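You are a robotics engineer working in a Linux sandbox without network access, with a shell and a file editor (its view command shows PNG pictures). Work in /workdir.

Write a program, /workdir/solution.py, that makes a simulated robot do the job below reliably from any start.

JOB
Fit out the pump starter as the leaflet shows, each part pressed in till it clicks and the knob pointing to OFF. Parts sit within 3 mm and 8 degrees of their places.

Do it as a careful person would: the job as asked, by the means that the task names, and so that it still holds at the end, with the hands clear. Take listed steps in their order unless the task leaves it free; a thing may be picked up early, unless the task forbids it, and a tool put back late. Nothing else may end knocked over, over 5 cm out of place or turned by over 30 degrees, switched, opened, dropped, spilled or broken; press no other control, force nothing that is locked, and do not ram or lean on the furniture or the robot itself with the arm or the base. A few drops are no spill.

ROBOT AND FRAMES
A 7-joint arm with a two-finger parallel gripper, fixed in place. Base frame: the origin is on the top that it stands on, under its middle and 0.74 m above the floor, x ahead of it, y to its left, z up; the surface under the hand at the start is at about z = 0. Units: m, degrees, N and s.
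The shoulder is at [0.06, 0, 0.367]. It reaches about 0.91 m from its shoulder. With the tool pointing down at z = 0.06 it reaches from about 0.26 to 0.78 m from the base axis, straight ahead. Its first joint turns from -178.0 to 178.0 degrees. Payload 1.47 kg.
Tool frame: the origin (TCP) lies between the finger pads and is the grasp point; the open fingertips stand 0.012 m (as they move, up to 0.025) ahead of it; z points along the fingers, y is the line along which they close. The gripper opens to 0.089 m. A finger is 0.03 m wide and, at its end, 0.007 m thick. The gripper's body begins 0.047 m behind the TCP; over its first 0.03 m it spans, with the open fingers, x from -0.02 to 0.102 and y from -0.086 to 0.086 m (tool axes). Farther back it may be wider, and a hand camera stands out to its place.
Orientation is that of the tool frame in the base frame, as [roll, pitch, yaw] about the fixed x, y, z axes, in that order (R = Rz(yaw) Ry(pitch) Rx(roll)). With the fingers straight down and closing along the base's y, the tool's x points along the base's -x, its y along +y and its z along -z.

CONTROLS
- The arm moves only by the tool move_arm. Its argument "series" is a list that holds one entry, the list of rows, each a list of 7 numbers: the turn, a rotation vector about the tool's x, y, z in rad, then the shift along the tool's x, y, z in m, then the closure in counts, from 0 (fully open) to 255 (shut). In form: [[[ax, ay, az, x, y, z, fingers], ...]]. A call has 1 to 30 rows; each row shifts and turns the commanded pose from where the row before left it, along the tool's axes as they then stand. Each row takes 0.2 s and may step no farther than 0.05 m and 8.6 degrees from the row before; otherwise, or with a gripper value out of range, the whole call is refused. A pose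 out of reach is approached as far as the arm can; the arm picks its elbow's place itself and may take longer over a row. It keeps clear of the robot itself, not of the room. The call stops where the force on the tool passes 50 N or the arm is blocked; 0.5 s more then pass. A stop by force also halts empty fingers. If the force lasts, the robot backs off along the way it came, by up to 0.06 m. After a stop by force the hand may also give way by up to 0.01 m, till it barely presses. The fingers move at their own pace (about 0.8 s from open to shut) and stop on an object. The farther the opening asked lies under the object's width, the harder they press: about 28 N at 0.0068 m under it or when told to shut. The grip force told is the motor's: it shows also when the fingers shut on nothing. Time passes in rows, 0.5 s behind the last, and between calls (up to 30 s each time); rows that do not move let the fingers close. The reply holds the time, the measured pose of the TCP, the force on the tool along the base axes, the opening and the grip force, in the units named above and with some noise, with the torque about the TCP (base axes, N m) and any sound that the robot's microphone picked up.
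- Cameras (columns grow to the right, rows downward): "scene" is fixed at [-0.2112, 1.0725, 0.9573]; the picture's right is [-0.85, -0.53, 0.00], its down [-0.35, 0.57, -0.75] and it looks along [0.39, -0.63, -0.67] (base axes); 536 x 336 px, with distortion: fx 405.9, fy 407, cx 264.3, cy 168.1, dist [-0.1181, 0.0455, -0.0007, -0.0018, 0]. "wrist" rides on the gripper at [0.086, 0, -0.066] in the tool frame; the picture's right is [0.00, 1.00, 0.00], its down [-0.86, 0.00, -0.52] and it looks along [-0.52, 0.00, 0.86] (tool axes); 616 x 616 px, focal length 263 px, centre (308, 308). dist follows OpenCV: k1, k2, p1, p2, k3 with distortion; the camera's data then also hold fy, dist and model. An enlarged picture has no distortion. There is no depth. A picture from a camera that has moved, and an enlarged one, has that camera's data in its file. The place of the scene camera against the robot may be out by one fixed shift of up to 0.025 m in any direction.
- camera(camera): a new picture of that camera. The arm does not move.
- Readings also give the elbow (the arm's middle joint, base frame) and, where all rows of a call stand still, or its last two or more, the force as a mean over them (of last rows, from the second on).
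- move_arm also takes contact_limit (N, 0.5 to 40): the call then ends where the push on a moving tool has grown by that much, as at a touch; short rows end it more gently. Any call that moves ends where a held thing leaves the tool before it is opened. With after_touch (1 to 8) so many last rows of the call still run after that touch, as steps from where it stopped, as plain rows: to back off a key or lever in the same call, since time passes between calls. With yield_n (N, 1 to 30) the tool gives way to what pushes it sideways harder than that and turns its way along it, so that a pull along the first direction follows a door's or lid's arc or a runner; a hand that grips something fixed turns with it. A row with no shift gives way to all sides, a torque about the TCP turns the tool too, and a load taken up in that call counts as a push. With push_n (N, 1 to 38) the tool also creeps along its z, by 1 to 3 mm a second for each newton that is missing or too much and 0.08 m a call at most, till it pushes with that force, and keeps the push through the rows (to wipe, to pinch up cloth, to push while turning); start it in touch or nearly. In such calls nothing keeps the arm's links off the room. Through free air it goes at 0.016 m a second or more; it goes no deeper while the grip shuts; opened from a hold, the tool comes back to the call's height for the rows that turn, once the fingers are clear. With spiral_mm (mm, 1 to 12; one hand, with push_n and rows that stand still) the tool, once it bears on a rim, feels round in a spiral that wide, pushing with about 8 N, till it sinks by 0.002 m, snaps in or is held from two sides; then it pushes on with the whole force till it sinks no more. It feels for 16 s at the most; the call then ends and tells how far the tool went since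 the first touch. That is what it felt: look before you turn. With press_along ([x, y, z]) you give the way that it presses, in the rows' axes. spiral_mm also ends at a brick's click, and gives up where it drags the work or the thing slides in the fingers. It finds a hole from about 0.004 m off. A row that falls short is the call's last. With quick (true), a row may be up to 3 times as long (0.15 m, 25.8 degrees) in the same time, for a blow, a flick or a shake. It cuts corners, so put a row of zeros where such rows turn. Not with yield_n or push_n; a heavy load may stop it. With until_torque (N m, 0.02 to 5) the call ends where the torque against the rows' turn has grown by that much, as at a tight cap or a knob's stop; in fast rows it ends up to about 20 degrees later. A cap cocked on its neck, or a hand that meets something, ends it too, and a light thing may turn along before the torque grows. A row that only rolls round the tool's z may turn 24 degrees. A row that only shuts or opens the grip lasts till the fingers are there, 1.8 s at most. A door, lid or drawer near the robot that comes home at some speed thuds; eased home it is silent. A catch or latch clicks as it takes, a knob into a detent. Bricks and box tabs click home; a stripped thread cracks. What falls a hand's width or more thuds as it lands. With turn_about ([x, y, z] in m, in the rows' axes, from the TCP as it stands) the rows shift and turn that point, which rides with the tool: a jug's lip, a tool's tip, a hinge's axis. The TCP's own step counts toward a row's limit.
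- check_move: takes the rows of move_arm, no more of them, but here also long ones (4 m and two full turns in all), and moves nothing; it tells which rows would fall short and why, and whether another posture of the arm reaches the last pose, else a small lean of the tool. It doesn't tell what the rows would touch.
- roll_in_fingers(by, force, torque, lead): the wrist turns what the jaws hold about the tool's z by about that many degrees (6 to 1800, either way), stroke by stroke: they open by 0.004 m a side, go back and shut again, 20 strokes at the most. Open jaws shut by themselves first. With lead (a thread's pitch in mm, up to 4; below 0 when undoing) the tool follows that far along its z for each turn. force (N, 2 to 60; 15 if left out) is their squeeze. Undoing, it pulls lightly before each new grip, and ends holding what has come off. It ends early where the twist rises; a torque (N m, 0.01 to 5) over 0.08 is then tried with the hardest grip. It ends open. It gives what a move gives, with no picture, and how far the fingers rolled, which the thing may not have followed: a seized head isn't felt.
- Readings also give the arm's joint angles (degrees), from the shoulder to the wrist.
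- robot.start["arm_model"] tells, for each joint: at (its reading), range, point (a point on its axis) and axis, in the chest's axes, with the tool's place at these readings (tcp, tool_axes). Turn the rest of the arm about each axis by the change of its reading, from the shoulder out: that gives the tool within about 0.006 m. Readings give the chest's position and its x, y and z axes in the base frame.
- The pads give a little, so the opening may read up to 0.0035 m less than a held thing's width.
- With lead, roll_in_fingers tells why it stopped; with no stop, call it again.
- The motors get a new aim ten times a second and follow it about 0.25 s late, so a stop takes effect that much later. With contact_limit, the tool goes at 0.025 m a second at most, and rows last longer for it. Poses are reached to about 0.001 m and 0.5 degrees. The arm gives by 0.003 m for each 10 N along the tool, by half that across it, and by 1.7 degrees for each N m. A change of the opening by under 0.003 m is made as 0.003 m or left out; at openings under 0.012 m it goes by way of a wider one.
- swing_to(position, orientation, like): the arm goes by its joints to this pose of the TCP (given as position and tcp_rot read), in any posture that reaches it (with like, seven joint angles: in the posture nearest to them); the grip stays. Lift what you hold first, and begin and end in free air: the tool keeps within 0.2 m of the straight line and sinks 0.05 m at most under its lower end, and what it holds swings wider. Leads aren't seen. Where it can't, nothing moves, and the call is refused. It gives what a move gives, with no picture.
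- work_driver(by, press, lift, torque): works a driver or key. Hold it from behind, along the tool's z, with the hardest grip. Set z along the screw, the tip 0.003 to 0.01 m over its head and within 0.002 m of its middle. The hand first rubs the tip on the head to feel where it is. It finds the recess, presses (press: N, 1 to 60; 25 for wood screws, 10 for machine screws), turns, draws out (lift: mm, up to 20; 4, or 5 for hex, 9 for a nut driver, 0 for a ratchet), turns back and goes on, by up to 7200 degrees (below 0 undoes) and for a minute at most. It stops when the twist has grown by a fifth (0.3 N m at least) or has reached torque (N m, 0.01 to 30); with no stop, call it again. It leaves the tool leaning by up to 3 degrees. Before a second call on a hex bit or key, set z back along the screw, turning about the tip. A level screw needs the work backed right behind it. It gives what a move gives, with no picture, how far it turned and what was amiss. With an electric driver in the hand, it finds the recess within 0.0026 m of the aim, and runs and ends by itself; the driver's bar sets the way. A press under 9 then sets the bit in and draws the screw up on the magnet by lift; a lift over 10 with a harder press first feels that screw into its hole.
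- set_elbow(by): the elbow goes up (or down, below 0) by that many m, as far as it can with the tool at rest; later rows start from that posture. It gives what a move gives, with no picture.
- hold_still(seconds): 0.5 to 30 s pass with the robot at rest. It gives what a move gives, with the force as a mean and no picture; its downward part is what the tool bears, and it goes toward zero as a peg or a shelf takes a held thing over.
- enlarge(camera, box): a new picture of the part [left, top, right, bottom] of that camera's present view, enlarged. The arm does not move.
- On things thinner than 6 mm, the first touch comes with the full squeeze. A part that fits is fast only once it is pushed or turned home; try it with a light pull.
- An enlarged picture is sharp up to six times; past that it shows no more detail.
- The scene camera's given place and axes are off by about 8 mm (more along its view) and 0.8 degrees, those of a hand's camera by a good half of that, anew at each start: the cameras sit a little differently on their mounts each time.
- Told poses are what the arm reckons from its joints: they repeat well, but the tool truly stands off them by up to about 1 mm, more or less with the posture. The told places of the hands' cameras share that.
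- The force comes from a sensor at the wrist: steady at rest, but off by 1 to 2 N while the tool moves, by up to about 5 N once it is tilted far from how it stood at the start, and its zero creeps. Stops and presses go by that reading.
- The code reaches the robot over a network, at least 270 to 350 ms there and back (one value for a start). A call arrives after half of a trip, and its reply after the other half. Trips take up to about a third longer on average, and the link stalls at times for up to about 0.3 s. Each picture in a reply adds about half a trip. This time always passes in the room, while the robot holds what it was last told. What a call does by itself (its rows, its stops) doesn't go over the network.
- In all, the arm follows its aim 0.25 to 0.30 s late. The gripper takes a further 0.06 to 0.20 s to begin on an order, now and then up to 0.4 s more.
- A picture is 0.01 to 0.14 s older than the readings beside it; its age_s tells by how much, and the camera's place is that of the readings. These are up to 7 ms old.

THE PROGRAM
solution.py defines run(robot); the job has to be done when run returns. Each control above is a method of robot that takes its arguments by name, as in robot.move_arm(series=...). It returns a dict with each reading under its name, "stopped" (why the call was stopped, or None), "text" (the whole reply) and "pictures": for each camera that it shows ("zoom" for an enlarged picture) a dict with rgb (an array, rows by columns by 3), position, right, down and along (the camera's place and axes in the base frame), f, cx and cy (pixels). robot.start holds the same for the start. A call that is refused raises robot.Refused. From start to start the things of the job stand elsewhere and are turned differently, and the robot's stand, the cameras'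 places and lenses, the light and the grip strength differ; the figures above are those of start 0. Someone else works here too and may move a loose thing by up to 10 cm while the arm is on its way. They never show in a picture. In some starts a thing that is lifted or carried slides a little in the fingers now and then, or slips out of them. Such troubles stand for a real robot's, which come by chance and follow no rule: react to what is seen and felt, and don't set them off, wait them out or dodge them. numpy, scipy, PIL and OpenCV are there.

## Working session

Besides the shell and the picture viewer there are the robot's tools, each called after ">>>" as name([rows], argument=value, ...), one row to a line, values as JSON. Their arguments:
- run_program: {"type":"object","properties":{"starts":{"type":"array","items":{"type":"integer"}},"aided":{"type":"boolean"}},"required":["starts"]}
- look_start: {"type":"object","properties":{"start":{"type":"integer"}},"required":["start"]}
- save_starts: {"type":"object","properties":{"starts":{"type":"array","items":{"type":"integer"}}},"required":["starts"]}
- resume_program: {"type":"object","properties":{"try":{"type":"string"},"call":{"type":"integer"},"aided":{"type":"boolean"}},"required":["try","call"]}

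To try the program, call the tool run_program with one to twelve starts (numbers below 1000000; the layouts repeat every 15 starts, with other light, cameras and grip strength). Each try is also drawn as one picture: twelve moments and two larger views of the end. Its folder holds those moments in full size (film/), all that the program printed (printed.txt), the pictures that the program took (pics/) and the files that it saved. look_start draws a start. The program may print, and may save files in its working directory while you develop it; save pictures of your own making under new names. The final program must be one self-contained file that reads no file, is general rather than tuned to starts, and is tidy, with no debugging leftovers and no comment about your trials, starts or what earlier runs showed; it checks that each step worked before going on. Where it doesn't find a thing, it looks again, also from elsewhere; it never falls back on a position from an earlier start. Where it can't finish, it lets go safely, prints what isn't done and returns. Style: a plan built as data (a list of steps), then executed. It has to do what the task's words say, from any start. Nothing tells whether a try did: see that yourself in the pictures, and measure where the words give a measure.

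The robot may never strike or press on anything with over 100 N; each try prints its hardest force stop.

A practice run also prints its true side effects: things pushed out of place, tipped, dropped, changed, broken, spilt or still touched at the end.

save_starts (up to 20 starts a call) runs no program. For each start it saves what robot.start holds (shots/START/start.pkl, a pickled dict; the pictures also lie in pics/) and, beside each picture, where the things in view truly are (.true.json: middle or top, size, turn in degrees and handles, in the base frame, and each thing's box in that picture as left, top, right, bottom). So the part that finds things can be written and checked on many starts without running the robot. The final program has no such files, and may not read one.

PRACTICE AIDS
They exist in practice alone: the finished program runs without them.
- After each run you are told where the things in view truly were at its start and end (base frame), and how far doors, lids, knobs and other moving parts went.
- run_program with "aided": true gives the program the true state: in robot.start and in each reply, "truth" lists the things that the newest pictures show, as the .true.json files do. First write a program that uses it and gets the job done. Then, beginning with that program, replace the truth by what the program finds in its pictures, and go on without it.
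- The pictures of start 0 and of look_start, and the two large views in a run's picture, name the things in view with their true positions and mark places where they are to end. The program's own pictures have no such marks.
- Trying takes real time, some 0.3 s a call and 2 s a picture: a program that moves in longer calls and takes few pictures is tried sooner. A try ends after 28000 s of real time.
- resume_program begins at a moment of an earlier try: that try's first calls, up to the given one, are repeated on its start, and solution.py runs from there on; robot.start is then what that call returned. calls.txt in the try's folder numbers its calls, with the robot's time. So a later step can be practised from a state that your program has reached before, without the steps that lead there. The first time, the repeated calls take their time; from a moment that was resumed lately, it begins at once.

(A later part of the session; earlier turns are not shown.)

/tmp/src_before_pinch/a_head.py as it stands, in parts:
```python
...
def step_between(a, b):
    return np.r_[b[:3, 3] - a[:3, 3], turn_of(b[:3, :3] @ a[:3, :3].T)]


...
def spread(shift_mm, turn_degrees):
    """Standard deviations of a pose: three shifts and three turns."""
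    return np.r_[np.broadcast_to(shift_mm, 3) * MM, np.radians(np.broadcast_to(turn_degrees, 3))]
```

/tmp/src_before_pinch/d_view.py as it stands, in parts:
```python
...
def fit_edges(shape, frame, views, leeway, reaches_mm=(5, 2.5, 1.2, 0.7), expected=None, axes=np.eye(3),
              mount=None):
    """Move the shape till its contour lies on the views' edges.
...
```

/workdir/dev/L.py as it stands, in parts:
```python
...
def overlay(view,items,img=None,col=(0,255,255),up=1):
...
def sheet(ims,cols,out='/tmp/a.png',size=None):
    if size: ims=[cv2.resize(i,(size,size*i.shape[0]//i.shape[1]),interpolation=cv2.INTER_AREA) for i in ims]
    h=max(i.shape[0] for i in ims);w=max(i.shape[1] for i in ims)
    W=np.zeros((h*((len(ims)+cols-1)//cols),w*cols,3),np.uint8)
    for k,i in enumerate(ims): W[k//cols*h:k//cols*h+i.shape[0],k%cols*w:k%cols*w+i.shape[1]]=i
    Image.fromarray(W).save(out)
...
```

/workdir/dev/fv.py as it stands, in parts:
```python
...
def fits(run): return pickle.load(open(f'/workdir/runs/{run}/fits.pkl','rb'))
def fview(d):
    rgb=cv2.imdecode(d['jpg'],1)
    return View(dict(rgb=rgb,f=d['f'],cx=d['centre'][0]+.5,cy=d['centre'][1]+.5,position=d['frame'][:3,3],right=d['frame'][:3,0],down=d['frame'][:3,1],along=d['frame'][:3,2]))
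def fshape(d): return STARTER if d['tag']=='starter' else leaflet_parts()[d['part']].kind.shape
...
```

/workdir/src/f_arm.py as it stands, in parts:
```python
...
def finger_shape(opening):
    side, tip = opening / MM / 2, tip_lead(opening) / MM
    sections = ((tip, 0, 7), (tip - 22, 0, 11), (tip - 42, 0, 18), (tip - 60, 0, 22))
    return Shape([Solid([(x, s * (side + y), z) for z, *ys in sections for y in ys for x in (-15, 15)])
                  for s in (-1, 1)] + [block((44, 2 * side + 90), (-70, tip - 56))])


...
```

```bash
cd /workdir/src; cat i_scout.py
```

```text
# ---------------------------------------------------------------------------------------------
# Looking round the bench
# ---------------------------------------------------------------------------------------------

ROUGHLY_LEVEL = spread([15, 15, 8], [1.5, 1.5, 5])
SCREWED_DOWN = spread([15, 15, 0.02], [0.02, 0.02, 3])


def solve_mount(views, frames):
    """The camera's correction and the one pose of a thing that best explain where each view saw it."""
    marks = rectangle((0.2, 0.14), 0)
    sightings = [inverse(view.frame) @ frame for view, frame in zip(views, frames)]

    def misses(x):
        mount, common = pose(x[:3], turn_by(x[3:6])), carry(nudged(frames[0], x[6:]), marks)
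        seen = [carry(view.told @ mount @ s, marks) - common for view, s in zip(views, sightings)]
        return np.r_[np.ravel(seen), 0.05 * x[:3], common[:, 2]] / MM

    x = optimize.least_squares(misses, np.zeros(12), loss="soft_l1", x_scale=0.01).x
    return x[:6], nudged(frames[0], x[6:])


class Scout:
    """Knows where things are, and looks for them."""

    def __init__(self, robot):
        self.hand, self.chart, self.parts = Hand(robot), Chart(), leaflet_parts()
        self.starter = self.leaflet = self.bench = None
        self.load, self.posts, self.last_views = np.zeros((0, 4)), [], []
        self.first_pictures = robot.start["pictures"]

    def things(self, but=None):
        known = [(STAND, np.eye(4))]
        if self.starter is not None:
            known += [(STARTER, self.starter), *backdrop(self.leaflet)]
        return known + [(p.kind.shape, p.frame) for p in self.parts if p.frame is not None and p is not but]

    def screens(self, but=None):
        """The known things that cannot be seen through."""
        return [(shape, frame) for shape, frame in self.things(but) if shape is not COVER]

    def navigator(self, but=None):
        return Navigator(self.hand.chain, Room(self.things(but), self.chart))

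    def balls(self):
        return np.vstack([hand_balls(self.hand.opening), self.load])

    def go(self, posture, but=None):
        for waypoint in self.navigator(but).route(self.hand.posture, posture, self.balls()):
            self.hand.swing(waypoint)

    def viewpoints(self, target, distance):
        """Postures to look at a place from, the handiest first."""
        found = self.navigator().viewpoints(self.hand.camera, target, distance, self.balls())
        return sorted(found, key=lambda v: v[2] + 0.3 * np.abs(v[1] - self.hand.posture).max())

    def go_and_face(self, target, distance):
        found = self.viewpoints(target, distance)
        if found:
            self.go(found[0][1])
        return bool(found)

    def spot_starter_in(self, view):
        bench = bench_colour(view.rgb, self.bench)
        score, frame = spot_starter(view, bench) if bench is not None else (0, None)
        if score > 0.6:
            self.starter, self.leaflet = frame, spot_leaflet(view, bench, frame)[1]
        return score > 0.6

    def sweep(self):
        """Views from the fixed camera and from a hand that is held high and close in."""
        yield View(self.first_pictures["scene"])
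        yield self.hand.look()
        for swing in sorted(range(-90, 91, 45), key=lambda a: abs(math.radians(a) - self.hand.posture[0])):
            tucked = np.radians([swing, -35, 0, 125, 0, 60, 0])
            self.hand.swing(np.r_[self.hand.posture[0], tucked[1:]])
            self.hand.swing(tucked)
            yield self.hand.look()
            yield View(self.hand.robot.camera(camera="scene")["pictures"]["scene"])

    def find_starter(self):
        for view in self.sweep():
            if self.spot_starter_in(view) and self.go_and_face(self.starter[:3, 3], 0.38):
                above = self.hand.look()
                behind = inverse(self.starter) @ self.leaflet
                if self.spot_starter_in(above):
                    self.leaflet = self.starter @ behind
                    self.bench = bench_colour(above.rgb)
                    return
        raise Setback("the starter is not to be seen")

    def fit_starter(self, view):
        rough = spot_starter(view, bench_colour(view.rgb, self.bench))[1]
        fits = [fit_edges(STARTER, shifted(rough, z * Z), [view], ROUGHLY_LEVEL, (7, 4, 2, 1, 0.7))
                for z in (-0.007, 0, 0.007)]
        return max(fits, key=lambda fit: fit.agreement)

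    def calibration_postures(self, count):
        """Postures whose views of the starter tell most about the camera's place on the hand."""
        corners = carry(self.starter, rectangle((0.24, 0.15), 0))
        aims = carry(self.starter, [(0, 0, 0), (-0.16, 0, 0), (0.16, 0, 0), (0, -0.14, 0), (0, 0.1, 0)])
        options = []
        for tool, posture, cost in itertools.chain(*[self.viewpoints(aim, 0.26) for aim in aims]):
            lens = self.hand.lens_at(tool)
            pixels = lens.project(corners)
            if cost < 1.2 and lens.holds(pixels, 5).all() and pixels[:, 1].max() < 0.63 * lens.size[1]:
                slopes = np.zeros((6, 9))
                slopes[:3, :3] = slopes[3:, 3:6] = lens.frame[:3, :3]
                slopes[:3, 3:6] = np.cross(lens.frame[:3, :3].T, self.starter[:3, 3] - lens.eye).T
                slopes[[0, 1, 5], [6, 7, 8]] = 1
                slopes /= spread(0.4, [0.5, 0.5, 0.1])[:, None]
                options.append((posture, cost, slopes.T @ slopes))
        known, chosen = np.diag(1 / np.r_[spread(6, 0.6), 0.02, 0.02, 0.1] ** 2), []
        while options and len(chosen) < count:
            best = options.pop(int(np.argmax([np.linalg.slogdet(known + gain)[1] - 0.5 * cost - 0.1 * abs(q[6])
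                                              for q, cost, gain in options])))
            known = known + best[2]
            chosen.append(best[0])
        return sorted(chosen, key=lambda q: q[6] * -np.sign(self.hand.posture[6]))

    def calibrate(self):
        """Find where the camera truly sits on the hand, and the starter, from views all round it."""
        tools, views, frames = [], [], []
        for posture in self.calibration_postures(8):
            self.go(posture)
            self.hand.call("hold_still", seconds=0.5)
            view = self.hand.look(self.starter[:3, 3], 0.17)
            fit = self.fit_starter(view)
            if fit.agreement > 0.5:
                tools.append(self.hand.tool)
                views.append(view)
                frames.append(fit.frame)
        if len(views) < 4:
            raise Setback("the starter does not show clearly enough")
        self.hand.reconcile(tools, views)
        mount, starter = solve_mount(views, frames)
        for view in views:
            view.remount(mount)
        level = pose([*starter[:2, 3], 0], turn(Z, heading(starter[:3, 0])))
        fit = fit_edges(STARTER, starter, views, SCREWED_DOWN, (2, 1.2, 0.7), level, mount=mount)
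        if fit.agreement < 0.5:
            raise Setback("the views of the starter do not agree")
        self.leaflet = fit.frame @ inverse(self.starter) @ self.leaflet
        self.starter, self.hand.mount = fit.frame, fit.mount

    def find_leaflet(self):
        for _ in range(3):
            self.go_and_face(self.leaflet[:3, 3] - 0.05 * self.leaflet[:3, 1], 0.38)
            view, before = self.hand.look(), self.leaflet
            score, self.leaflet = spot_leaflet(view, bench_colour(view.rgb, self.bench), self.starter)
            if score > 0.85 and gap_between(before, self.leaflet)[0] < 0.05:
                return

    def chart_view(self):
        view = self.hand.look()
        self.bench = bench_colour(view.rgb, self.bench)
        self.chart.update(view, self.bench, self.things())
        return view

    def examine(self, part, place):
        """Look closely at a place; the part's pose if it rests there."""
        kind = part.kind
        view = self.hand.look(place, kind.shape.radius + 0.035, self.screens(part))
        fit, share = find_part(kind, view, place, self.bench)
        if fit and fit.agreement > 0.55 and fit.seen > 0.7 and share > kind.least_share:
            return afloat(kind.shape, fit.frame)

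    def examine_cover(self, rough, view=None):
        view = view or self.hand.look(carry(rough, COVER.middle), 0.17)
        fits = [fit_edges(COVER, rough @ pose(rot=half), [view], spread([15, 15, 0.7], [0.3, 0.3, 6]), (8, 4, 2, 1))
                for half in HALF_TURNS]
        fit = max(fits, key=lambda f: f.agreement)
        if fit.agreement > 0.55 and fit.seen > 0.6:
            return fit.frame

    def scan(self):
        """Look closely at whatever in the present view could be a part that is missing."""
        view, grid = self.chart_view(), Grid(1.5 * MM)
        missing = sorted((p for p in self.parts if p.frame is None), key=lambda p: p.kind is not COVER_KIND)
        maps = None
        for part in missing:
            if part.kind is COVER_KIND:
                score, rough = spot_cover(view, self.bench, self.things())
                part.frame = self.examine_cover(rough) if score > 0.55 else None
            else:
                maps = maps or paint_maps(grid.rectify(view, 0.015, self.things()), self.bench)
                known = [(carry(p.frame, p.kind.shape.middle), p.kind.shape.radius) for p in self.parts
                         if p.frame is not None and p.kind is not COVER_KIND]
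                places = [place for place in patches_of(part.kind, maps, grid)
                          if all(np.linalg.norm((place - at)[:2]) > 0.8 * radius for at, radius in known)
                          and np.linalg.norm(place[:2] - view.eye[:2]) < 1.1 * view.eye[2]]
                part.frame = next((f for f in (self.examine(part, p) for p in places[:4]) if f is not None), None)
                part.hints += [p for p in places[:4] if all(np.linalg.norm(p - hint) > 0.03 for hint in part.hints)]
            if part.frame is not None:
                self.chart.explain(part.kind.shape, part.frame)

    def scan_at(self, station):
        if self.go_and_face(station, 0.36):
            self.scan()

    def stations(self, near):
        """Places from which the whole bench is seen, beginning with the given one."""
        lattice = [(x, y, 0) for x in np.arange(-0.5, 0.51, 0.25) for y in (-0.3, -0.1, 0.1)]
        stations = [s for s in carry(self.starter, lattice) if 0.2 < np.linalg.norm((s - SHOULDER)[:2]) < 0.9]
        return [near, *sorted(stations, key=lambda s: np.linalg.norm(s - near))]

    def posts_round(self, middle, marks, distance=0.28):
        """Three postures that show all the marks: from above, and from two sides far apart."""
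        options = []
        for tool, posture, cost in self.viewpoints(middle, distance):
            lens = self.hand.lens_at(tool)
            pixels, sight = lens.project(marks), unit(lens.eye - middle)
            if lens.holds(pixels, 5).all() and sight[2] > 0.7:
                options.append((posture, cost + 4 * ramp(pixels[:, 1].max() / lens.size[1], 0.6, 1), sight))
        chosen = sorted(options, key=lambda o: o[1] + angle_between(o[2], Z) / 10)[:1]
        while 0 < len(chosen) < 3:
            chosen.append(min(options, key=lambda o: o[1] - min(angle_between(o[2], c[2]) for c in chosen) / 10))
        return [posture for posture, _, _ in chosen]

    def views_from(self, posts, middle, half_width):
        views = []
        self.hand.set_fingers(OPENINGS[-1])
        for posture in posts:
            self.go(posture)
            self.hand.call("hold_still", seconds=0.5)
            views.append(self.hand.look(middle, half_width, self.screens()))
        return views

    def views_of_starter(self):
        middle, corners = self.starter[:3, 3] + 0.03 * Z, carry(self.starter, rectangle((0.26, 0.17), 0.03))
        self.posts = self.posts or self.posts_round(middle, corners)
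        return self.views_from(self.posts, middle, 0.17)

    def accept_tumbled(self, part, views, earlier, middle):
        fit, share = find_tumbled(part.kind, views, earlier, middle, self.bench)
        if fit.agreement > 0.55 and share > part.kind.least_share:
            part.frame = afloat(part.kind.shape, fit.frame)
            self.chart.explain(part.kind.shape, part.frame)
        return part.frame is not None

    def look_on_starter(self, part):
        """A part that has fallen on the starter shows as a change against the last views of it."""
        views = self.views_of_starter()
        for middle in spot_changes(views, self.last_views, self.starter, self.bench):
            if self.accept_tumbled(part, views, self.last_views, middle):
                return

    def follow_hints(self, part, reach):
        """A part that leans on something is made out from several sides."""
        for away, place in sorted((np.linalg.norm(hint - part.lost_at), tuple(hint)) for hint in part.hints):
            place = np.array(place)
            posts = self.posts_round(place, place[None]) if away < reach else []
            if posts and self.accept_tumbled(part, self.views_from(posts, place, 0.08), (), place):
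                return

    def look_for_cover(self, cover, place):
        """A cover that has come down aslant is made out from several sides, too."""
        middle = place + 0.05 * Z
        views = self.views_from(self.posts_round(middle, middle[None], 0.38), middle, 0.25)
        fit = find_tilted_cover(views, middle, self.bench) if views else None
        if fit and fit.agreement > 0.55:
            cover.frame = afloat(COVER, fit.frame)
            self.chart.explain(COVER, cover.frame)

    def look_round(self, part):
        """Chart the bench round a part anew, from several sides."""
        middle = carry(part.frame, part.kind.shape.middle) * [1, 1, 0]
        for x, y in rectangle((0.16, 0.16), 0)[:, :2]:
            self.scan_at(middle + [x, y, 0])

    def survey(self):
        for station in self.stations(self.starter[:3, 3]):
            if any(part.frame is None for part in self.parts):
                self.scan_at(station)
        self.last_views = self.views_of_starter()

    def lose(self, part):
        part.lost_at, part.frame = carry(part.frame, part.kind.shape.middle) * [1, 1, 0], None
        part.in_socket = part.pressed = False
        part.hints = []

    def locate(self, part):
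        """Take a fresh look at a loose part and at the bench round it, and search for it if need be."""
        if part.frame is not None:
            middle = carry(part.frame, part.kind.shape.middle)
            if not self.go_and_face(middle, 0.36):
                return
            self.chart_view()
            seen = self.examine_cover(part.frame) if part.kind is COVER_KIND else self.examine(part, middle)
            if seen is None:
                self.lose(part)
            else:
                part.frame = seen
        part.lost_at = self.starter[:3, 3] if part.lost_at is None else part.lost_at
        stations = self.stations(part.lost_at)
        near, *others = [partial(self.scan_at, station) for station in stations]
        if part.kind is COVER_KIND:
            closer, *last = [partial(self.look_for_cover, part, station) for station in stations]
            looks = [near, closer, *others, *last]
        else:
            looks = [near, partial(self.look_on_starter, part), partial(self.follow_hints, part, 0.15), *others,
                     partial(self.follow_hints, part, np.inf)]
        for look in looks:
            if part.frame is None:
                look()
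        if part.frame is None:
            raise Setback("it is not to be found")
```

```bash
cd /workdir; ls runs | tail -8; d=$(ls -d runs/026*start8); grep -n -A32 "== blue link" $d/trace.txt | cut -c1-230 | head -60
```

```text
024_start1
024_start3
024_start8
025_start0
026_start1
026_start10
026_start3
026_start8
97:== blue link plug call 508
98- move #511 bench -25>65 w30 skew0 c2.3 from [ 0.63 -0.24] to [ 0.61 -0.24]
99-  confirm #518 a1.00 s1.00 [1.37 -0.06 -2.09 0.05 -0.02 -0.01]
100-  first #522 a0.67 s0.78 a0 0.67 w30.0 [2.39 -2.87 0.26 0.30 0.41 0.62]
101-  hold #527 a0.80 s0.80 a0 0.49 w30.0 [7.34 0.91 -3.86 0.54 9.93 0.84]
102-  SETBACK #527 fit the blue link plug it has turned too far in the fingers
103-   #530 t757 swing_to stopped: the held thing left the tool; the commanded pose is now the measured one F [0.8, -2.6, 1.4]
104-   #530 POSTURE [-11.  55.  -2.  85. -41.  71. 111.] [-4.0, 53.5, -5.1, 90.7, -56.9, 67.3, 127.6]
105-  SETBACK #530 free the hand the arm stopped on its way (the held thing left the tool; the commanded pose is now the measured one)
106-  LOSE blue link plug #534 [ 0.57 -0.27  0.07]
107- move #537 bench -30>60 w14 skew0 c1.6 from [ 0.44 -0.16] to [ 0.5  -0.18]
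108-  confirm #542 a0.99 s1.00 [1.22 -0.91 -0.60 -0.08 -0.23 0.15]
109-  first #546 a0.96 s0.41 a0 0.96 w14.1 [0.47 0.35 1.23 0.23 -0.01 0.28]
110-  hold #552 a0.98 s0.41 a0 0.98 w14.1 same
111- move #557 bench -30>60 w14 skew0 c1.3 from [ 0.5  -0.18] to [ 0.52 -0.16]
112-  confirm #562 a0.95 s1.00 [0.30 -1.60 -1.01 -0.10 0.12 -0.46]
113-  first #566 a0.97 s0.44 a0 0.97 w14.1 [0.32 0.28 -0.34 0.73 -0.09 1.11]
114-  hold #571 a0.97 s0.49 a0 0.22 w14.1 [1.90 0.14 3.72 0.11 7.83 0.14]
115-  hold #573 a0.95 s0.49 a0 0.95 w14.1 same
116- move #578 SEAT 25>25 w14 skew0 c1.7 from [ 0.52 -0.16] to [ 0.27 -0.24]
117-  confirm #581 a0.91 s0.75 [0.03 -1.67 -0.46 -0.17 0.05 -1.04]
118-  first #585 a1.00 s0.43 a0 1.00 w14.1 [-0.41 0.37 0.45 0.45 -0.07 -0.80]
119-  hold #589 a1.00 s0.43 a0 1.00 w14.1 same
120-  hold #592 a1.00 s0.43 a0 1.00 w14.1 same
121-  starter #593 a0.95 s0.43 [1.40 0.64 -0.27 0.03 0.03 0.00]
122-  press #598 from [0.12 -0.14 12.62 0.10 -0.05 -0.13]
123-     10.4:0 7.1:0 5.1:-0 2.4:0 1.2:3 1.0:12 0.2:15* -> CLICK [0.02 0.26 0.22 -0.01 -0.32 -0.05] F [-0.3  1.   3.3]
124-  inspect #609 a0.82 s0.75 [0.17 0.64 3.91 -2.14 1.23 0.02]
125-  press #615 from [0.37 0.01 14.29 -0.02 0.22 -0.19]
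126-     11.9:-0 9.1:0 6.8:-0 4.4:-0 1.8:-0 -0.7:-0 -0.9:6 -0.9:15(5) -1.0:18 -1.0:26 -1.0:31 -1.1:38 -1.1:45(5) -> none [-0.03 0.41 -1.11 -0.99 -0.69 -0.10] F [-0.3  0.3  0.8]
127-  inspect #632 a0.95 s0.52 [-0.04 0.06 -1.04 1.33 -0.27 1.21]
128-== yellow link plug call 645
129- move #648 bench 0>0 w28 skew0 c1.0 from [ 0.43 -0.4 ] to [ 0.53 -0.33]
```

```bash
cd /workdir/dev; cat L.py fv.py t28.py t31.py | cut -c1-260; cat an.py | cut -c1-200
```

```text
import glob,json,pickle,sys,time
from PIL import Image
for _f in sorted(glob.glob('/workdir/src/[a-z]_*.py')): exec(compile(open(_f).read(),_f,'exec'))
np.set_printoptions(precision=2,suppress=True,linewidth=170)
def loadpic(f):
    j=json.load(open(f[:-4]+'.json')); j['rgb']=np.array(Image.open(f).convert('RGB')); return j
def overlay(view,items,img=None,col=(0,255,255),up=1):
    img=cv2.resize(view.rgb,None,fx=up,fy=up,interpolation=cv2.INTER_CUBIC) if img is None else img
    for shape,frame in items:
        sc=view.scale_at(carry(frame,shape.middle))
        pts,_=shape.contour(carry(inverse(frame),view.eye),3/sc/up)
        w=carry(frame,pts); w=w[~view.screened(w)]
        for u,v in (view.project(w)+0.5)*up-0.5:
            if 0<=u<img.shape[1]-1 and 0<=v<img.shape[0]-1: img[int(round(v)),int(round(u))]=col
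    return img
def sheet(ims,cols,out='/tmp/a.png',size=None):
    if size: ims=[cv2.resize(i,(size,size*i.shape[0]//i.shape[1]),interpolation=cv2.INTER_AREA) for i in ims]
    h=max(i.shape[0] for i in ims);w=max(i.shape[1] for i in ims)
    W=np.zeros((h*((len(ims)+cols-1)//cols),w*cols,3),np.uint8)
    for k,i in enumerate(ims): W[k//cols*h:k//cols*h+i.shape[0],k%cols*w:k%cols*w+i.shape[1]]=i
    Image.fromarray(W).save(out)
def fit_dims(make,p0,views,frames,leeway=None,reaches=(2,1.2,0.7,0.5),sig=3.0):
    """offline: fit shape parameters (mm); frames: one per group of views"""
    p=np.array(p0,float);frames=list(frames)
    for reach in np.array(reaches)*MM:
      for rep in range(2):
        S=make(p)
        if leeway is not None: frames=[fit_edges(S,f,vs,leeway,[reach/MM]).frame for f,vs in zip(frames,views)]
        Sd=[make(p+0.02*e) for e in np.eye(len(p))]
        rows=[];rhs=[]
        for g,(f,vs) in enumerate(zip(frames,views)):
          for v in vs:
            m=EdgeMatch(v,S,f,reach)
            if len(m.points)<5: continue
            ways,trust=m.misses(f,reach*0.4);eye=carry(inverse(f),v.eye)
            def segs(S): return np.concatenate([s.outline(eye) for s in S.solids if s.outlined]+[e for e,fa in S.lines])
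            def sd(S):
                E=v.project(carry(f,segs(S)));a=E[:,0];d=E[:,1]-E[:,0];q=m.pixels[:,None]-a
                t=np.clip((q*d).sum(2)/np.maximum((d*d).sum(1),1e-9),0,1);r=q-t[...,None]*d
                k=(r*r).sum(2).argmin(1);return -(r[np.arange(len(k)),k]*m.normals).sum(1)/m.scale
            J=np.array([sd(s)/0.02 for s in Sd]).T
            JP=np.zeros((len(J),6*len(frames)))
            if leeway is not None: JP[:,6*g:6*g+6]=m.slopes(f)[0]*leeway
            w=np.sqrt(trust)/EDGE_NOISE;rows.append(np.c_[J,JP]*w[:,None]);rhs.append(ways*w)
        A=np.vstack(rows);b=np.concatenate(rhs);n=A.shape[1]
        pr=np.r_[np.ones(len(p))/np.array(sig)**2,np.ones(n-len(p))]
        N=A.T@A+np.diag(pr)
        x=np.linalg.solve(N,A.T@b+pr*np.r_[np.array(p0)-p,np.zeros(n-len(p))]);p+=x[:len(p)]
        if leeway is not None: frames=[nudged(f,x[len(p)+6*g:len(p)+6*g+6]*leeway) for g,f in enumerate(frames)]
    return p,frames,np.sqrt(np.diag(np.linalg.inv(N)))[:len(p)]
def undistorted(p):
    K=np.array([[p['f'],0,p['cx']-.5],[0,p.get('fy',p['f']),p['cy']-.5],[0,0,1]]);K2=K.copy();K2[1,1]=p['f']
    q=dict(p);q['rgb']=cv2.undistort(p['rgb'],K,np.array(p['dist'],float),None,K2);return q
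def start(i): return pickle.load(open(f'/workdir/shots/{i}/start.pkl','rb'))
def truth(i):
    d={}
    for c in ('scene','wrist'):
        for t in json.load(open(f'/workdir/shots/{i}/pics/000_{c}.true.json'))['things']: d[(t['name'],tuple(t['centre']))]=t
    return list(d.values())
from L import *
def fits(run): return pickle.load(open(f'/workdir/runs/{run}/fits.pkl','rb'))
def fview(d):
    rgb=cv2.imdecode(d['jpg'],1)
    return View(dict(rgb=rgb,f=d['f'],cx=d['centre'][0]+.5,cy=d['centre'][1]+.5,position=d['frame'][:3,3],right=d['frame'][:3,0],down=d['frame'][:3,1],along=d['frame'][:3,2]))
def fshape(d): return STARTER if d['tag']=='starter' else leaflet_parts()[d['part']].kind.shape
def draw(d,size=400,exp=True):
    v=fview(d);img=overlay(v,[(fshape(d),d['fit'])])
    if exp: img=overlay(v,[(fshape(d),d['expected'])],img,(255,0,255))
    img=cv2.resize(img,(size,size),interpolation=cv2.INTER_AREA)
    cv2.putText(img,f"{d['tag']} {d['call']} {d['agreement']:.2f}",(3,14),0,0.5,(255,255,0));return img
if __name__=='__main__':
    F=fits(sys.argv[1]);calls=[int(c) for c in sys.argv[2:]]
    ims=[draw(d,size=500 if len(calls)<=6 else 380) for c in calls for d in F if d['call']==c]
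    sheet(ims,3 if len(ims)<=6 else 4)
from t17 import *
def unpack(d):
    v=View(dict(rgb=cv2.imdecode(d['jpg'],1),f=d['f'],cx=d['centre'][0]+.5,cy=d['centre'][1]+.5,position=d['frame'][:3,3],right=d['frame'][:3,0],down=d['frame'][:3,1],along=d['frame'][:3,2]));v.tool=d['tool'];return v
def stray(run,call):
    d=[d for d in pickle.load(open(f'/workdir/runs/{run}/stray.pkl','rb')) if d['call']==call][-1]
    s=fitter(run);revive(s,d['state']);V=[unpack(v) for v in d['views']]
    for v in V: v.screens=[(finger_shape(.089),v.tool),*s.screens()]
    return s,V,d
if __name__=='__main__':
    ims=[]
    for run,call in (('024_start0',887),('024_start8',891),('024_start8',1553)):
        s,V,d=stray(run,call);ims+=[overlay(v,[(COVER,d['fit'])]) for v in V]
    sheet(ims,3,size=430)
from fv import *
from t17 import fitter
ims=[]
for run,calls in (('024_start1',(1112,1121,1133,1150,1170)),('024_start8',(1849,1869,1886,1914,1933,1945,1966,1975,1994))):
    F=fits(run);s=fitter(run,k=-1)
    for d in F:
        if d['tag']=='confirm' and any(abs(d['call']-c)<2 for c in calls):
            v=fview(d);t=time.time();f,sh=find_part(KNOB_KIND,v,carry(d['expected'],KNOB.middle),s.bench)
            img=overlay(v,[(KNOB,f.frame)],np.uint8(255*(v.rgb/255)**.55));h=img.shape[0];img=cv2.resize(img[h//6:-h//6,h//6:-h//6],(280,280),interpolation=cv2.INTER_AREA)
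            cv2.putText(img,f"{d['call']} {f.agreement:.2f} {sh:.2f} {np.round(f.frame[2,:3],1)}",(3,14),0,0.45,(255,255,0));ims.append(img)
sheet(ims,5)
import sys,re,glob
# anomalies in traces
for pat in sys.argv[1:]:
  for d in sorted(glob.glob(f'/workdir/runs/{pat}*')):
    try: L=open(d+'/trace.txt').read().split('\n')
    except FileNotFoundError: continue
    print('#####',d.split('/')[-1]);part=''
    for i,l in enumerate(L):
        if l.startswith('=='): part=l[3:].split(' call')[0][:9];continue
        show=any(k in l for k in ('SETBACK','CRASH','Error','LOSE','MAKE ROOM','CHANGE','TUMBLED','TILTED','DROP','MISSING','REFUSED','END','-> none')) or (l.startswith('   #') and 'POSTURE' not in l)
        m=re.match(r'  (hold|first|confirm|inspect|starter) #\d+ a([\d.]+)',l)
        if m and (float(m[2])<(0.62 if m[1]=='starter' else 0.72) or (m[1]=='hold' and 'same' not in l and max(abs(float(x)) for x in l.split('[')[1].strip(']').split())>6)): show=True
        if l.startswith(' move') and (float(re.search(r' c([\d.]+)',l)[1])>4.5): show=True
        if 'stops so far' in l and 'stopped' not in l: show=False
        if show:
            l=l.replace('the held thing left the tool; the commanded pose is now the measured one','LEFT TOOL').strip()
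            if '-> none' in l: w=l.split(' -> ');l=' '.join(w[0].split()[-4:])+' -> none'
            print('  ',part,'|',l[:170])
```

```bash
cd /workdir/dev; cat t17.py | head -20 | cut -c1-240; cat > t33.py <<'E'
from fv import *
rows=[]
for run in sorted(x.split('/')[-1] for x in glob.glob('/workdir/runs/02*')):
    try: F=fits(run)
    except Exception: continue
    for d in F:
        if d['tag']=='first' and 'tool' in d:
            R=d['tool'][:3,:3];st=step_between(d['expected'],d['fit'])
            y=R[:,1];h=np.cross(y,Z)
            rows.append((run,d['call'],d['part'],d['agreement'],st[:3]@y*1e3,st[:3]@h*1e3,st[2]*1e3,np.degrees(st[5]),d['opening']*1e3))
A=np.array([r[3:] for r in rows]);print(len(A),'pct',np.percentile(np.abs(A[:,1:5]),[50,90,97],axis=0))
for r in rows:
    if abs(r[4])>1.2 or r[3]<0.7: print(r[0],r[1],r[2],'a%.2f y%.1f h%.1f z%.1f yaw%.1f w%.1f'%r[3:])
E
OMP_NUM_THREADS=1 python3 t33.py
```

```text
from L import *
class R: pass
exec(open('trace.py').read().split("def revive")[1].split("def resumed")[0].join(["def revive",""]))
def checks(run): return pickle.load(open(f'/workdir/runs/{run}/check.pkl','rb'))
def fitter(run,call=None,k=0):
    r=R();r.start=pickle.load(open(f'/workdir/runs/{run}/first.pkl','rb'));s=Fitter(r);C=checks(run)
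    revive(s,([c for c in C if c[0]==call][-1] if call else C[k])[2]);return s
def lean(T): return '%.0f'%math.degrees(math.asin(np.clip(T[2,0],-1,1)))
def simulate(s,verbose=True):
    line=[]
    for p in s.parts:
        if p.frame is None: line.append(p.name[:6]+' MISSING');p.frame=s.starter@p.seat;continue
        out=[];t0=time.time()
        for k in range(5):
            try:
                m=s.planner(p).next_move()
                if not m: out.append('NONE');break
                r1=s.navigator().route(s.hand.posture,m.grip.pick.posture,hand_balls(m.grip.pick.opening))
                r2=s.navigator(p).route(m.grip.pick.posture,m.place.posture,np.vstack([hand_balls(m.grip.width),load_balls(p.kind.shape,m.grip.hold)]))
            except Setback as e: out.append('FAIL '+str(e));break
366 pct [[0.18 0.45 0.22 0.15]
 [0.45 1.18 0.79 0.72]
 [0.81 1.62 1.36 1.51]]
021_start36 427 3 a1.00 y2.2 h1.0 z1.3 yaw-1.4 w35.2
021_start45 815 9 a0.58 y-0.6 h0.6 z-0.3 yaw-0.2 w16.0
024_start0 765 8 a0.35 y-0.6 h-0.8 z-0.6 yaw-0.3 w30.0
024_start0 840 9 a0.62 y-1.0 h0.1 z-0.1 yaw-0.0 w16.0
024_start1 1098 10 a0.50 y0.2 h-0.1 z-0.1 yaw1.1 w15.8
024_start1 1154 10 a0.39 y0.6 h-0.2 z-0.5 yaw3.8 w25.6
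024_start8 380 3 a0.68 y0.3 h-1.2 z-0.7 yaw-0.6 w25.8
024_start8 566 6 a0.64 y-2.3 h-2.0 z-1.1 yaw1.3 w30.0
024_start8 747 8 a1.00 y3.2 h-1.2 z-2.2 yaw4.7 w31.9
024_start8 1873 10 a0.44 y0.2 h-0.6 z-0.0 yaw-0.2 w16.0
024_start8 1918 10 a0.67 y0.1 h-0.2 z-0.5 yaw-0.7 w25.5
024_start8 1979 10 a0.53 y0.2 h-0.3 z-0.5 yaw-0.6 w25.5
026_start10 719 8 a0.00 y0.0 h0.0 z0.0 yaw0.0 w34.4
026_start3 934 10 a0.70 y-0.6 h1.3 z0.6 yaw-0.0 w26.0
026_start8 522 6 a0.67 y-2.9 h-2.1 z-1.0 yaw-0.7 w30.0
026_start8 767 8 a0.71 y-3.1 h-2.6 z-1.1 yaw0.6 w30.0
```

```bash
cd /workdir/dev; cat > /tmp/x.py <<'E'
from fv import *
ims=[]
for run,call in (('024_start8',566),('026_start8',522),('026_start8',767),('024_start0',765),('026_start8',609),('026_start8',632)):
    d=[d for d in fits(run) if d['call']==call][0]
    v=fview(d);v.screens=[(finger_shape(d['opening']),d['tool'])]
    img=overlay(v,[(fshape(d),d['fit'])]);img=overlay(v,[(fshape(d),d['expected'])],img,(255,0,255))
    h=img.shape[0];ims.append(cv2.resize(img[h//8:-h//8,h//8:-h//8],(480,480)))
sheet(ims,3)
E
PYTHONPATH=. OMP_NUM_THREADS=1 python3 /tmp/x.py
```

```text
Traceback (most recent call last):
  File "/tmp/x.py", line 1, in <module>
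    from fv import *
  File "/workdir/dev/fv.py", line 1, in <module>
    from L import *
  File "/workdir/dev/L.py", line 3, in <module>
    for _f in sorted(glob.glob('/workdir/src/[a-z]_*.py')): exec(compile(open(_f).read(),_f,'exec'))
                                                            ~~~~^^^^^^^^^^^^^^^^^^^^^^^^^^^^^^^^^^^^
  File "/workdir/src/a_head.py", line 13, in <module>
    import cv2
ModuleNotFoundError: No module named 'cv2'
```

View /tmp/a.png

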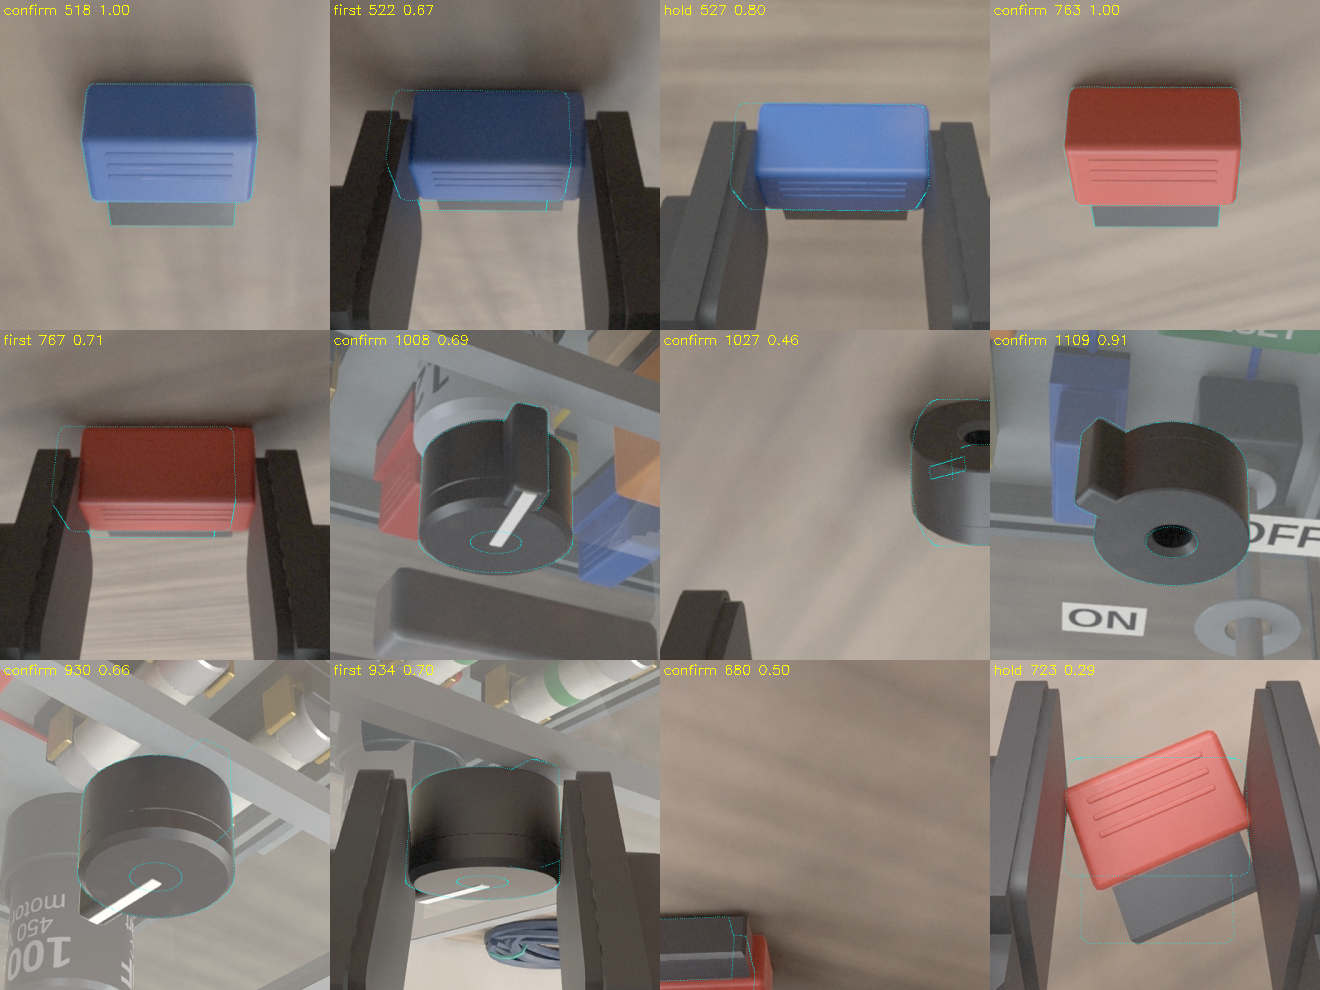

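```bash
cd /workdir/dev; cat > /tmp/x.py <<'E'
from fv import *
res=[]
for run in sorted(x.split('/')[-1] for x in glob.glob('/workdir/runs/02*')):
    try: F=fits(run)
    except Exception: continue
    for d in F:
        if d['tag']=='first' and 'tool' in d and d['part']<9:
            y=d['tool'][:3,1];st=step_between(d['expected'],d['fit'])
            if not(abs(st[:3]@y)>.7e-3 or d['agreement']<.8 or (d['part'] in(6,7,8) and d['opening']>.029)): continue
            v=fview(d);v.screens=[(finger_shape(d['opening']),d['tool'])]
            axes=np.c_[np.cross(y,Z),y,Z];out=[]
            for sy in (2,.4,.15):
                f=fit_edges(fshape(d),d['expected'],[v],spread([2,sy,.4],[.5,.5,5]),(3,1.5,.7),axes=axes)
                s=step_between(d['expected'],f.frame);out.append('a%.2f %s'%(f.agreement,np.round(s[:3]@axes*1e3,1)))
            print(run,d['call'],d['part'],'w%.0f'%(d['opening']*1e3),*out)
E
PYTHONPATH=.:$PYTHONPATH OMP_NUM_THREADS=1 python3 /tmp/x.py
```

```text
021_start25 558 6 w30 a0.99 [ 0.2 -0.   0. ] a1.00 [ 0.2 -0.   0. ] a0.99 [ 0.3 -0.   0. ]
021_start25 578 6 w30 a1.00 [-0.4  0.1 -0.2] a1.00 [-0.4  0.  -0.2] a1.00 [-0.4  0.  -0.2]
021_start25 631 7 w30 a0.99 [-0.4 -0.  -0.3] a0.99 [-0.4 -0.  -0.3] a0.99 [-0.4 -0.  -0.3]
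021_start25 703 8 w33 a1.00 [ 0.   0.6 -0.4] a0.99 [ 0.   0.5 -0.4] a0.97 [-0.1  0.2 -0.4]
021_start25 737 8 w30 a1.00 [-1.2 -0.1 -0.3] a1.00 [-1.2 -0.  -0.3] a1.00 [-1.2 -0.  -0.3]
021_start35 547 6 w30 a1.00 [-0.3  0.2 -0.2] a1.00 [-0.3  0.2 -0.2] a1.00 [-0.3  0.1 -0.2]
021_start35 566 6 w30 a0.97 [-0.5  0.3 -0.1] a0.97 [-0.5  0.2 -0.1] a0.96 [-0.5  0.1 -0.1]
021_start35 620 7 w30 a1.00 [ 0.3  0.2 -0.1] a1.00 [ 0.3  0.2 -0.1] a1.00 [ 0.3  0.1 -0. ]
021_start35 655 7 w30 a0.99 [ 0.6  0.4 -0.2] a0.99 [ 0.5  0.3 -0.2] a0.99 [ 0.5  0.1 -0.1]
021_start35 747 8 w30 a1.00 [-0.7  0.3 -0.2] a1.00 [-0.8  0.2 -0.2] a1.00 [-0.8  0.1 -0.2]
021_start35 780 8 w30 a1.00 [-1.   0.3 -0.2] a1.00 [-1.   0.2 -0.2] a1.00 [-1.   0.1 -0.2]
021_start36 427 3 w35 a1.00 [1.3 2.1 0.5] a0.86 [1.3 1.9 0.4] a0.40 [ 1.9  0.2 -0.1]
021_start36 673 6 w30 a1.00 [-0.   0.2 -0.2] a1.00 [-0.   0.2 -0.2] a1.00 [ 0.   0.1 -0.2]
021_start36 692 6 w30 a1.00 [ 0.6  0.1 -0.1] a1.00 [ 0.6  0.1 -0.1] a1.00 [ 0.6  0.  -0.1]
021_start36 744 7 w30 a1.00 [0.4 0.2 0. ] a1.00 [0.4 0.2 0. ] a1.00 [0.4 0.1 0. ]
021_start36 808 8 w30 a1.00 [ 0.6 -0.   0.1] a1.00 [ 0.6 -0.   0.1] a1.00 [ 0.6 -0.   0.1]
021_start36 824 8 w30 a1.00 [-0.3  0.1 -0.3] a1.00 [-0.3  0.1 -0.3] a1.00 [-0.3  0.  -0.3]
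021_start45 551 6 w30 a1.00 [-0.2  0.3  0.1] a1.00 [-0.2  0.2  0.1] a1.00 [-0.1  0.1  0.1]
021_start45 570 6 w30 a0.98 [ 0.2  0.2 -0. ] a0.98 [ 0.2  0.2 -0. ] a0.99 [ 0.2  0.1 -0. ]
021_start45 625 7 w30 a0.94 [-2.1  0.2 -0.1] a0.94 [-2.1  0.2 -0.1] a0.95 [-2.1  0.1 -0. ]
021_start45 644 7 w30 a1.00 [-1.1  0.2  0. ] a1.00 [-1.1  0.2  0. ] a1.00 [-1.2  0.1  0. ]
021_start45 724 8 w30 a0.99 [ 0.2  0.2 -0.2] a0.99 [ 0.2  0.2 -0.2] a0.99 [ 0.2  0.1 -0.2]
021_start45 741 8 w30 a1.00 [-0.   0.2 -0. ] a1.00 [-0.   0.1 -0. ] a1.00 [ 0.  0. -0.]
021_start49 226 2 w30 a0.80 [ 0.7 -1.1 -0.2] a0.80 [ 0.7 -0.8 -0.3] a0.98 [ 0.7 -0.1 -0.3]
021_start49 516 6 w30 a0.92 [ 2.5 -0.2 -1.2] a0.91 [ 2.6 -0.  -1.3] a0.90 [ 2.6 -0.  -1.3]
021_start49 536 6 w30 a1.00 [ 0.7  0.1 -0.3] a1.00 [ 0.7  0.1 -0.3] a1.00 [ 0.7  0.  -0.3]
021_start49 583 7 w30 a0.98 [-0.2 -0.  -0.1] a0.97 [-0.2  0.  -0.1] a0.99 [-0.2  0.  -0.1]
021_start49 653 8 w30 a0.91 [-0.2 -0.  -0.2] a0.91 [-0.1 -0.  -0.2] a0.90 [-0.1 -0.  -0.2]
021_start52 535 6 w30 a0.99 [-1.6 -0.1 -0.3] a0.99 [-1.6 -0.1 -0.3] a0.99 [-1.6 -0.  -0.3]
021_start52 554 6 w30 a1.00 [-1.  -0.1 -0.6] a1.00 [-1.  -0.1 -0.6] a1.00 [-1.  -0.1 -0.6]
021_start52 622 7 w30 a0.99 [ 0.2  0.1 -0.6] a0.99 [ 0.2  0.1 -0.6] a0.99 [ 0.2  0.  -0.6]
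021_start52 688 8 w30 a1.00 [ 0.8 -0.1 -0. ] a1.00 [ 0.8 -0.1 -0. ] a1.00 [ 0.8 -0.  -0. ]
024_start0 553 6 w30 a0.99 [ 0.7 -0.1  0.2] a0.99 [ 0.7 -0.1  0.2] a0.99 [ 0.7 -0.   0.2]
024_start0 572 6 w30 a0.96 [ 0.7 -0.2 -0.1] a0.97 [ 0.7 -0.2 -0.1] a0.97 [ 0.7 -0.1 -0.1]
024_start0 626 7 w33 a1.00 [ 0.1 -0.2  0. ] a1.00 [ 0.1 -0.1  0. ] a1.00 [ 0.1 -0.1  0.1]
024_start0 664 7 w30 a0.99 [-0.5 -0.1 -0.3] a0.99 [-0.5 -0.1 -0.3] a0.99 [-0.5 -0.1 -0.3]
024_start0 745 8 w31 a0.99 [-0.3  0.2 -0. ] a0.99 [-0.3  0.2 -0. ] a0.98 [-0.3  0.1 -0. ]
024_start0 765 8 w30 a0.28 [-1.   0.1 -0.6] a0.29 [-0.8 -0.  -0.7] a0.32 [-0.8 -0.  -0.7]
024_start1 325 3 w33 a0.82 [-0.9  1.1  0.5] a0.86 [-0.9  0.9  0.4] a0.64 [-0.9  0.3  0.2]
024_start1 540 6 w30 a1.00 [-0.5 -0.1 -0.2] a1.00 [-0.5 -0.1 -0.2] a1.00 [-0.6 -0.  -0.2]
024_start1 559 6 w30 a0.97 [-0.8 -0.1 -0.2] a0.97 [-0.8 -0.1 -0.2] a0.97 [-0.8 -0.1 -0.2]
024_start1 614 7 w30 a1.00 [-0.5  0.  -0. ] a1.00 [-0.5  0.  -0. ] a1.00 [-0.5  0.  -0. ]
024_start1 682 8 w30 a0.94 [ 0.1 -0.1 -0.2] a0.96 [ 0.1 -0.1 -0.2] a0.96 [ 0.3 -0.  -0.2]
024_start3 84 0 w36 a0.79 [ 1.8  0.  -0.7] a0.79 [ 1.8  0.  -0.7] a0.80 [ 1.8  0.  -0.7]
024_start8 106 0 w36 a0.74 [-1.1  0.2 -1. ] a0.78 [-1.1  0.1 -1. ] a0.81 [-1.1  0.  -1. ]
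024_start8 264 2 w22 a0.76 [-1.6  0.4 -0.2] a0.76 [-1.6  0.3 -0.2] a0.71 [-1.6  0.1 -0.2]
024_start8 343 3 w26 a0.68 [-0.5  0.2 -0.8] a0.75 [-0.5  0.1 -0.8] a0.72 [-0.5  0.  -0.7]
024_start8 380 3 w26 a0.66 [-1.3  0.3 -0.6] a0.65 [-1.3  0.2 -0.6] a0.65 [-1.3  0.  -0.7]
024_start8 411 3 w26 a0.73 [ 0.2  0.3 -0.7] a0.72 [ 0.2  0.2 -0.7] a0.76 [ 0.2  0.1 -0.7]
024_start8 566 6 w30 a0.60 [-2.2 -2.9 -1. ] a0.92 [-1.5  0.2 -1.4] a0.91 [-1.9  0.  -1.2]
024_start8 591 6 w30 a1.00 [-1.1  0.3 -1.2] a1.00 [-1.1  0.2 -1.2] a0.99 [-1.2  0.1 -1.1]
024_start8 610 6 w30 a0.92 [-0.7  0.6 -0.4] a0.96 [-0.6  0.4 -0.5] a0.84 [-0.7  0.1 -0.4]
024_start8 676 7 w30 a0.99 [-0.1  0.3 -0.8] a0.99 [-0.2  0.2 -0.8] a0.99 [-0.3  0.  -0.7]
024_start8 697 7 w14 a0.77 [-1.   0.4 -0.1] a0.77 [-1.   0.1 -0.2] a0.77 [-1.   0.  -0.2]
024_start8 747 8 w32 a0.90 [-1.5  3.6 -0.3] a0.61 [-1.9  2.   0. ] a0.48 [-1.5  0.  -0. ]
024_start8 767 8 w30 a0.98 [-0.7  0.2 -1.2] a0.99 [-0.7  0.1 -1.2] a0.98 [-0.8  0.  -1.2]
024_start8 788 8 w14 a0.79 [-0.8  0.4 -0.2] a0.77 [-0.8  0.2 -0.2] a0.79 [-0.8  0.  -0.2]
026_start1 322 3 w34 a0.72 [-0.3  1.8  0.4] a0.59 [-0.2  0.1  0. ] a0.59 [-0.2  0.   0. ]
026_start1 544 6 w30 a1.00 [-0.2 -0.3 -0.2] a1.00 [-0.2 -0.2 -0.2] a1.00 [-0.2 -0.1 -0.2]
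026_start1 563 6 w30 a1.00 [ 0.5 -0.2 -0.3] a1.00 [ 0.5 -0.1 -0.3] a1.00 [ 0.5 -0.1 -0.3]
026_start1 612 7 w30 a1.00 [-0.2 -0.1 -0. ] a1.00 [-0.2 -0.1 -0. ] a1.00 [-0.2 -0.1  0. ]
026_start1 686 8 w30 a0.97 [-0.2 -0.5 -0.1] a0.99 [-0.1 -0.1 -0.1] a0.98 [-0.1 -0.  -0.1]
026_start10 538 6 w30 a1.00 [-0.6 -0.   0. ] a1.00 [-0.6 -0.   0. ] a1.00 [-0.6 -0.   0. ]
026_start10 611 7 w30 a1.00 [ 0.9 -0.  -0.2] a0.99 [ 0.9 -0.  -0.2] a0.99 [ 0.9 -0.  -0.2]
026_start10 719 8 w34 a0.00 [0. 0. 0.] a0.00 [0. 0. 0.] a0.00 [0. 0. 0.]
026_start10 741 8 w30 a0.99 [ 0.   0.1 -0.2] a0.99 [ 0.1  0.  -0.2] a0.99 [ 0.1  0.  -0.2]
026_start10 800 8 w28 a0.60 [-2.8  0.5 -0.1] a0.61 [-2.8  0.5 -0. ] a0.45 [-2.5  0.2  0. ]
026_start10 819 8 w30 a1.00 [ 1.  -0.1 -0. ] a1.00 [ 1.  -0.1 -0. ] a1.00 [ 1. -0. -0.]
026_start3 538 6 w30 a1.00 [-0.5 -0.3 -0.4] a1.00 [-0.5 -0.1 -0.4] a1.00 [-0.5 -0.  -0.4]
026_start3 558 6 w30 a1.00 [-0.5 -0.1 -0.2] a1.00 [-0.5 -0.1 -0.2] a1.00 [-0.5 -0.1 -0.2]
026_start3 618 7 w30 a1.00 [-0.2 -0.1 -0.1] a1.00 [-0.2 -0.1 -0.1] a1.00 [-0.3 -0.  -0.1]
026_start3 695 8 w30 a0.99 [-1.6 -0.1  0. ] a0.99 [-1.6 -0.1  0. ] a0.99 [-1.6 -0.   0. ]
026_start8 75 0 w36 a0.78 [ 0.4  0.7 -0.1] a0.75 [ 0.4  0.2 -0.1] a0.78 [ 0.5  0.  -0.1]
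026_start8 94 0 w36 a0.78 [-0.7  0.4 -0.9] a0.81 [-0.7  0.3 -0.9] a0.88 [-0.7  0.1 -0.9]
026_start8 144 0 w36 a0.73 [-0.1  0.4 -1. ] a0.78 [-0.2  0.3 -1. ] a0.83 [-0.3  0.  -0.9]
026_start8 261 2 w30 a1.00 [ 0.3  0.8 -0.9] a0.99 [ 0.4  0.4 -0.9] a0.97 [ 0.4  0.  -0.9]
026_start8 283 2 w22 a0.78 [-1.2  0.4 -0.2] a0.78 [-1.2  0.3 -0.2] a0.71 [-1.2  0.1 -0.2]
026_start8 522 6 w30 a0.68 [-2.  -2.9 -1.1] a0.99 [-1.4  0.3 -1.3] a0.92 [-1.8  0.1 -1.1]
026_start8 670 7 w30 a0.98 [-1.   0.4 -1. ] a0.98 [-1.   0.2 -1. ] a0.98 [-1.   0.1 -1. ]
026_start8 750 8 w30 a0.77 [-0.8  0.6 -0.2] a0.78 [-0.8  0.4 -0.3] a0.67 [-0.8  0.2 -0.1]
026_start8 767 8 w30 a0.72 [-2.6 -3.1 -1.1] a0.98 [-2.2  0.3 -1.2] a0.94 [-2.4  0.1 -1.1]
026_start8 789 8 w14 a0.77 [-1.4  0.7 -0.2] a0.73 [-1.4  0.3 -0.2] a0.71 [-1.4  0.  -0.2]
```

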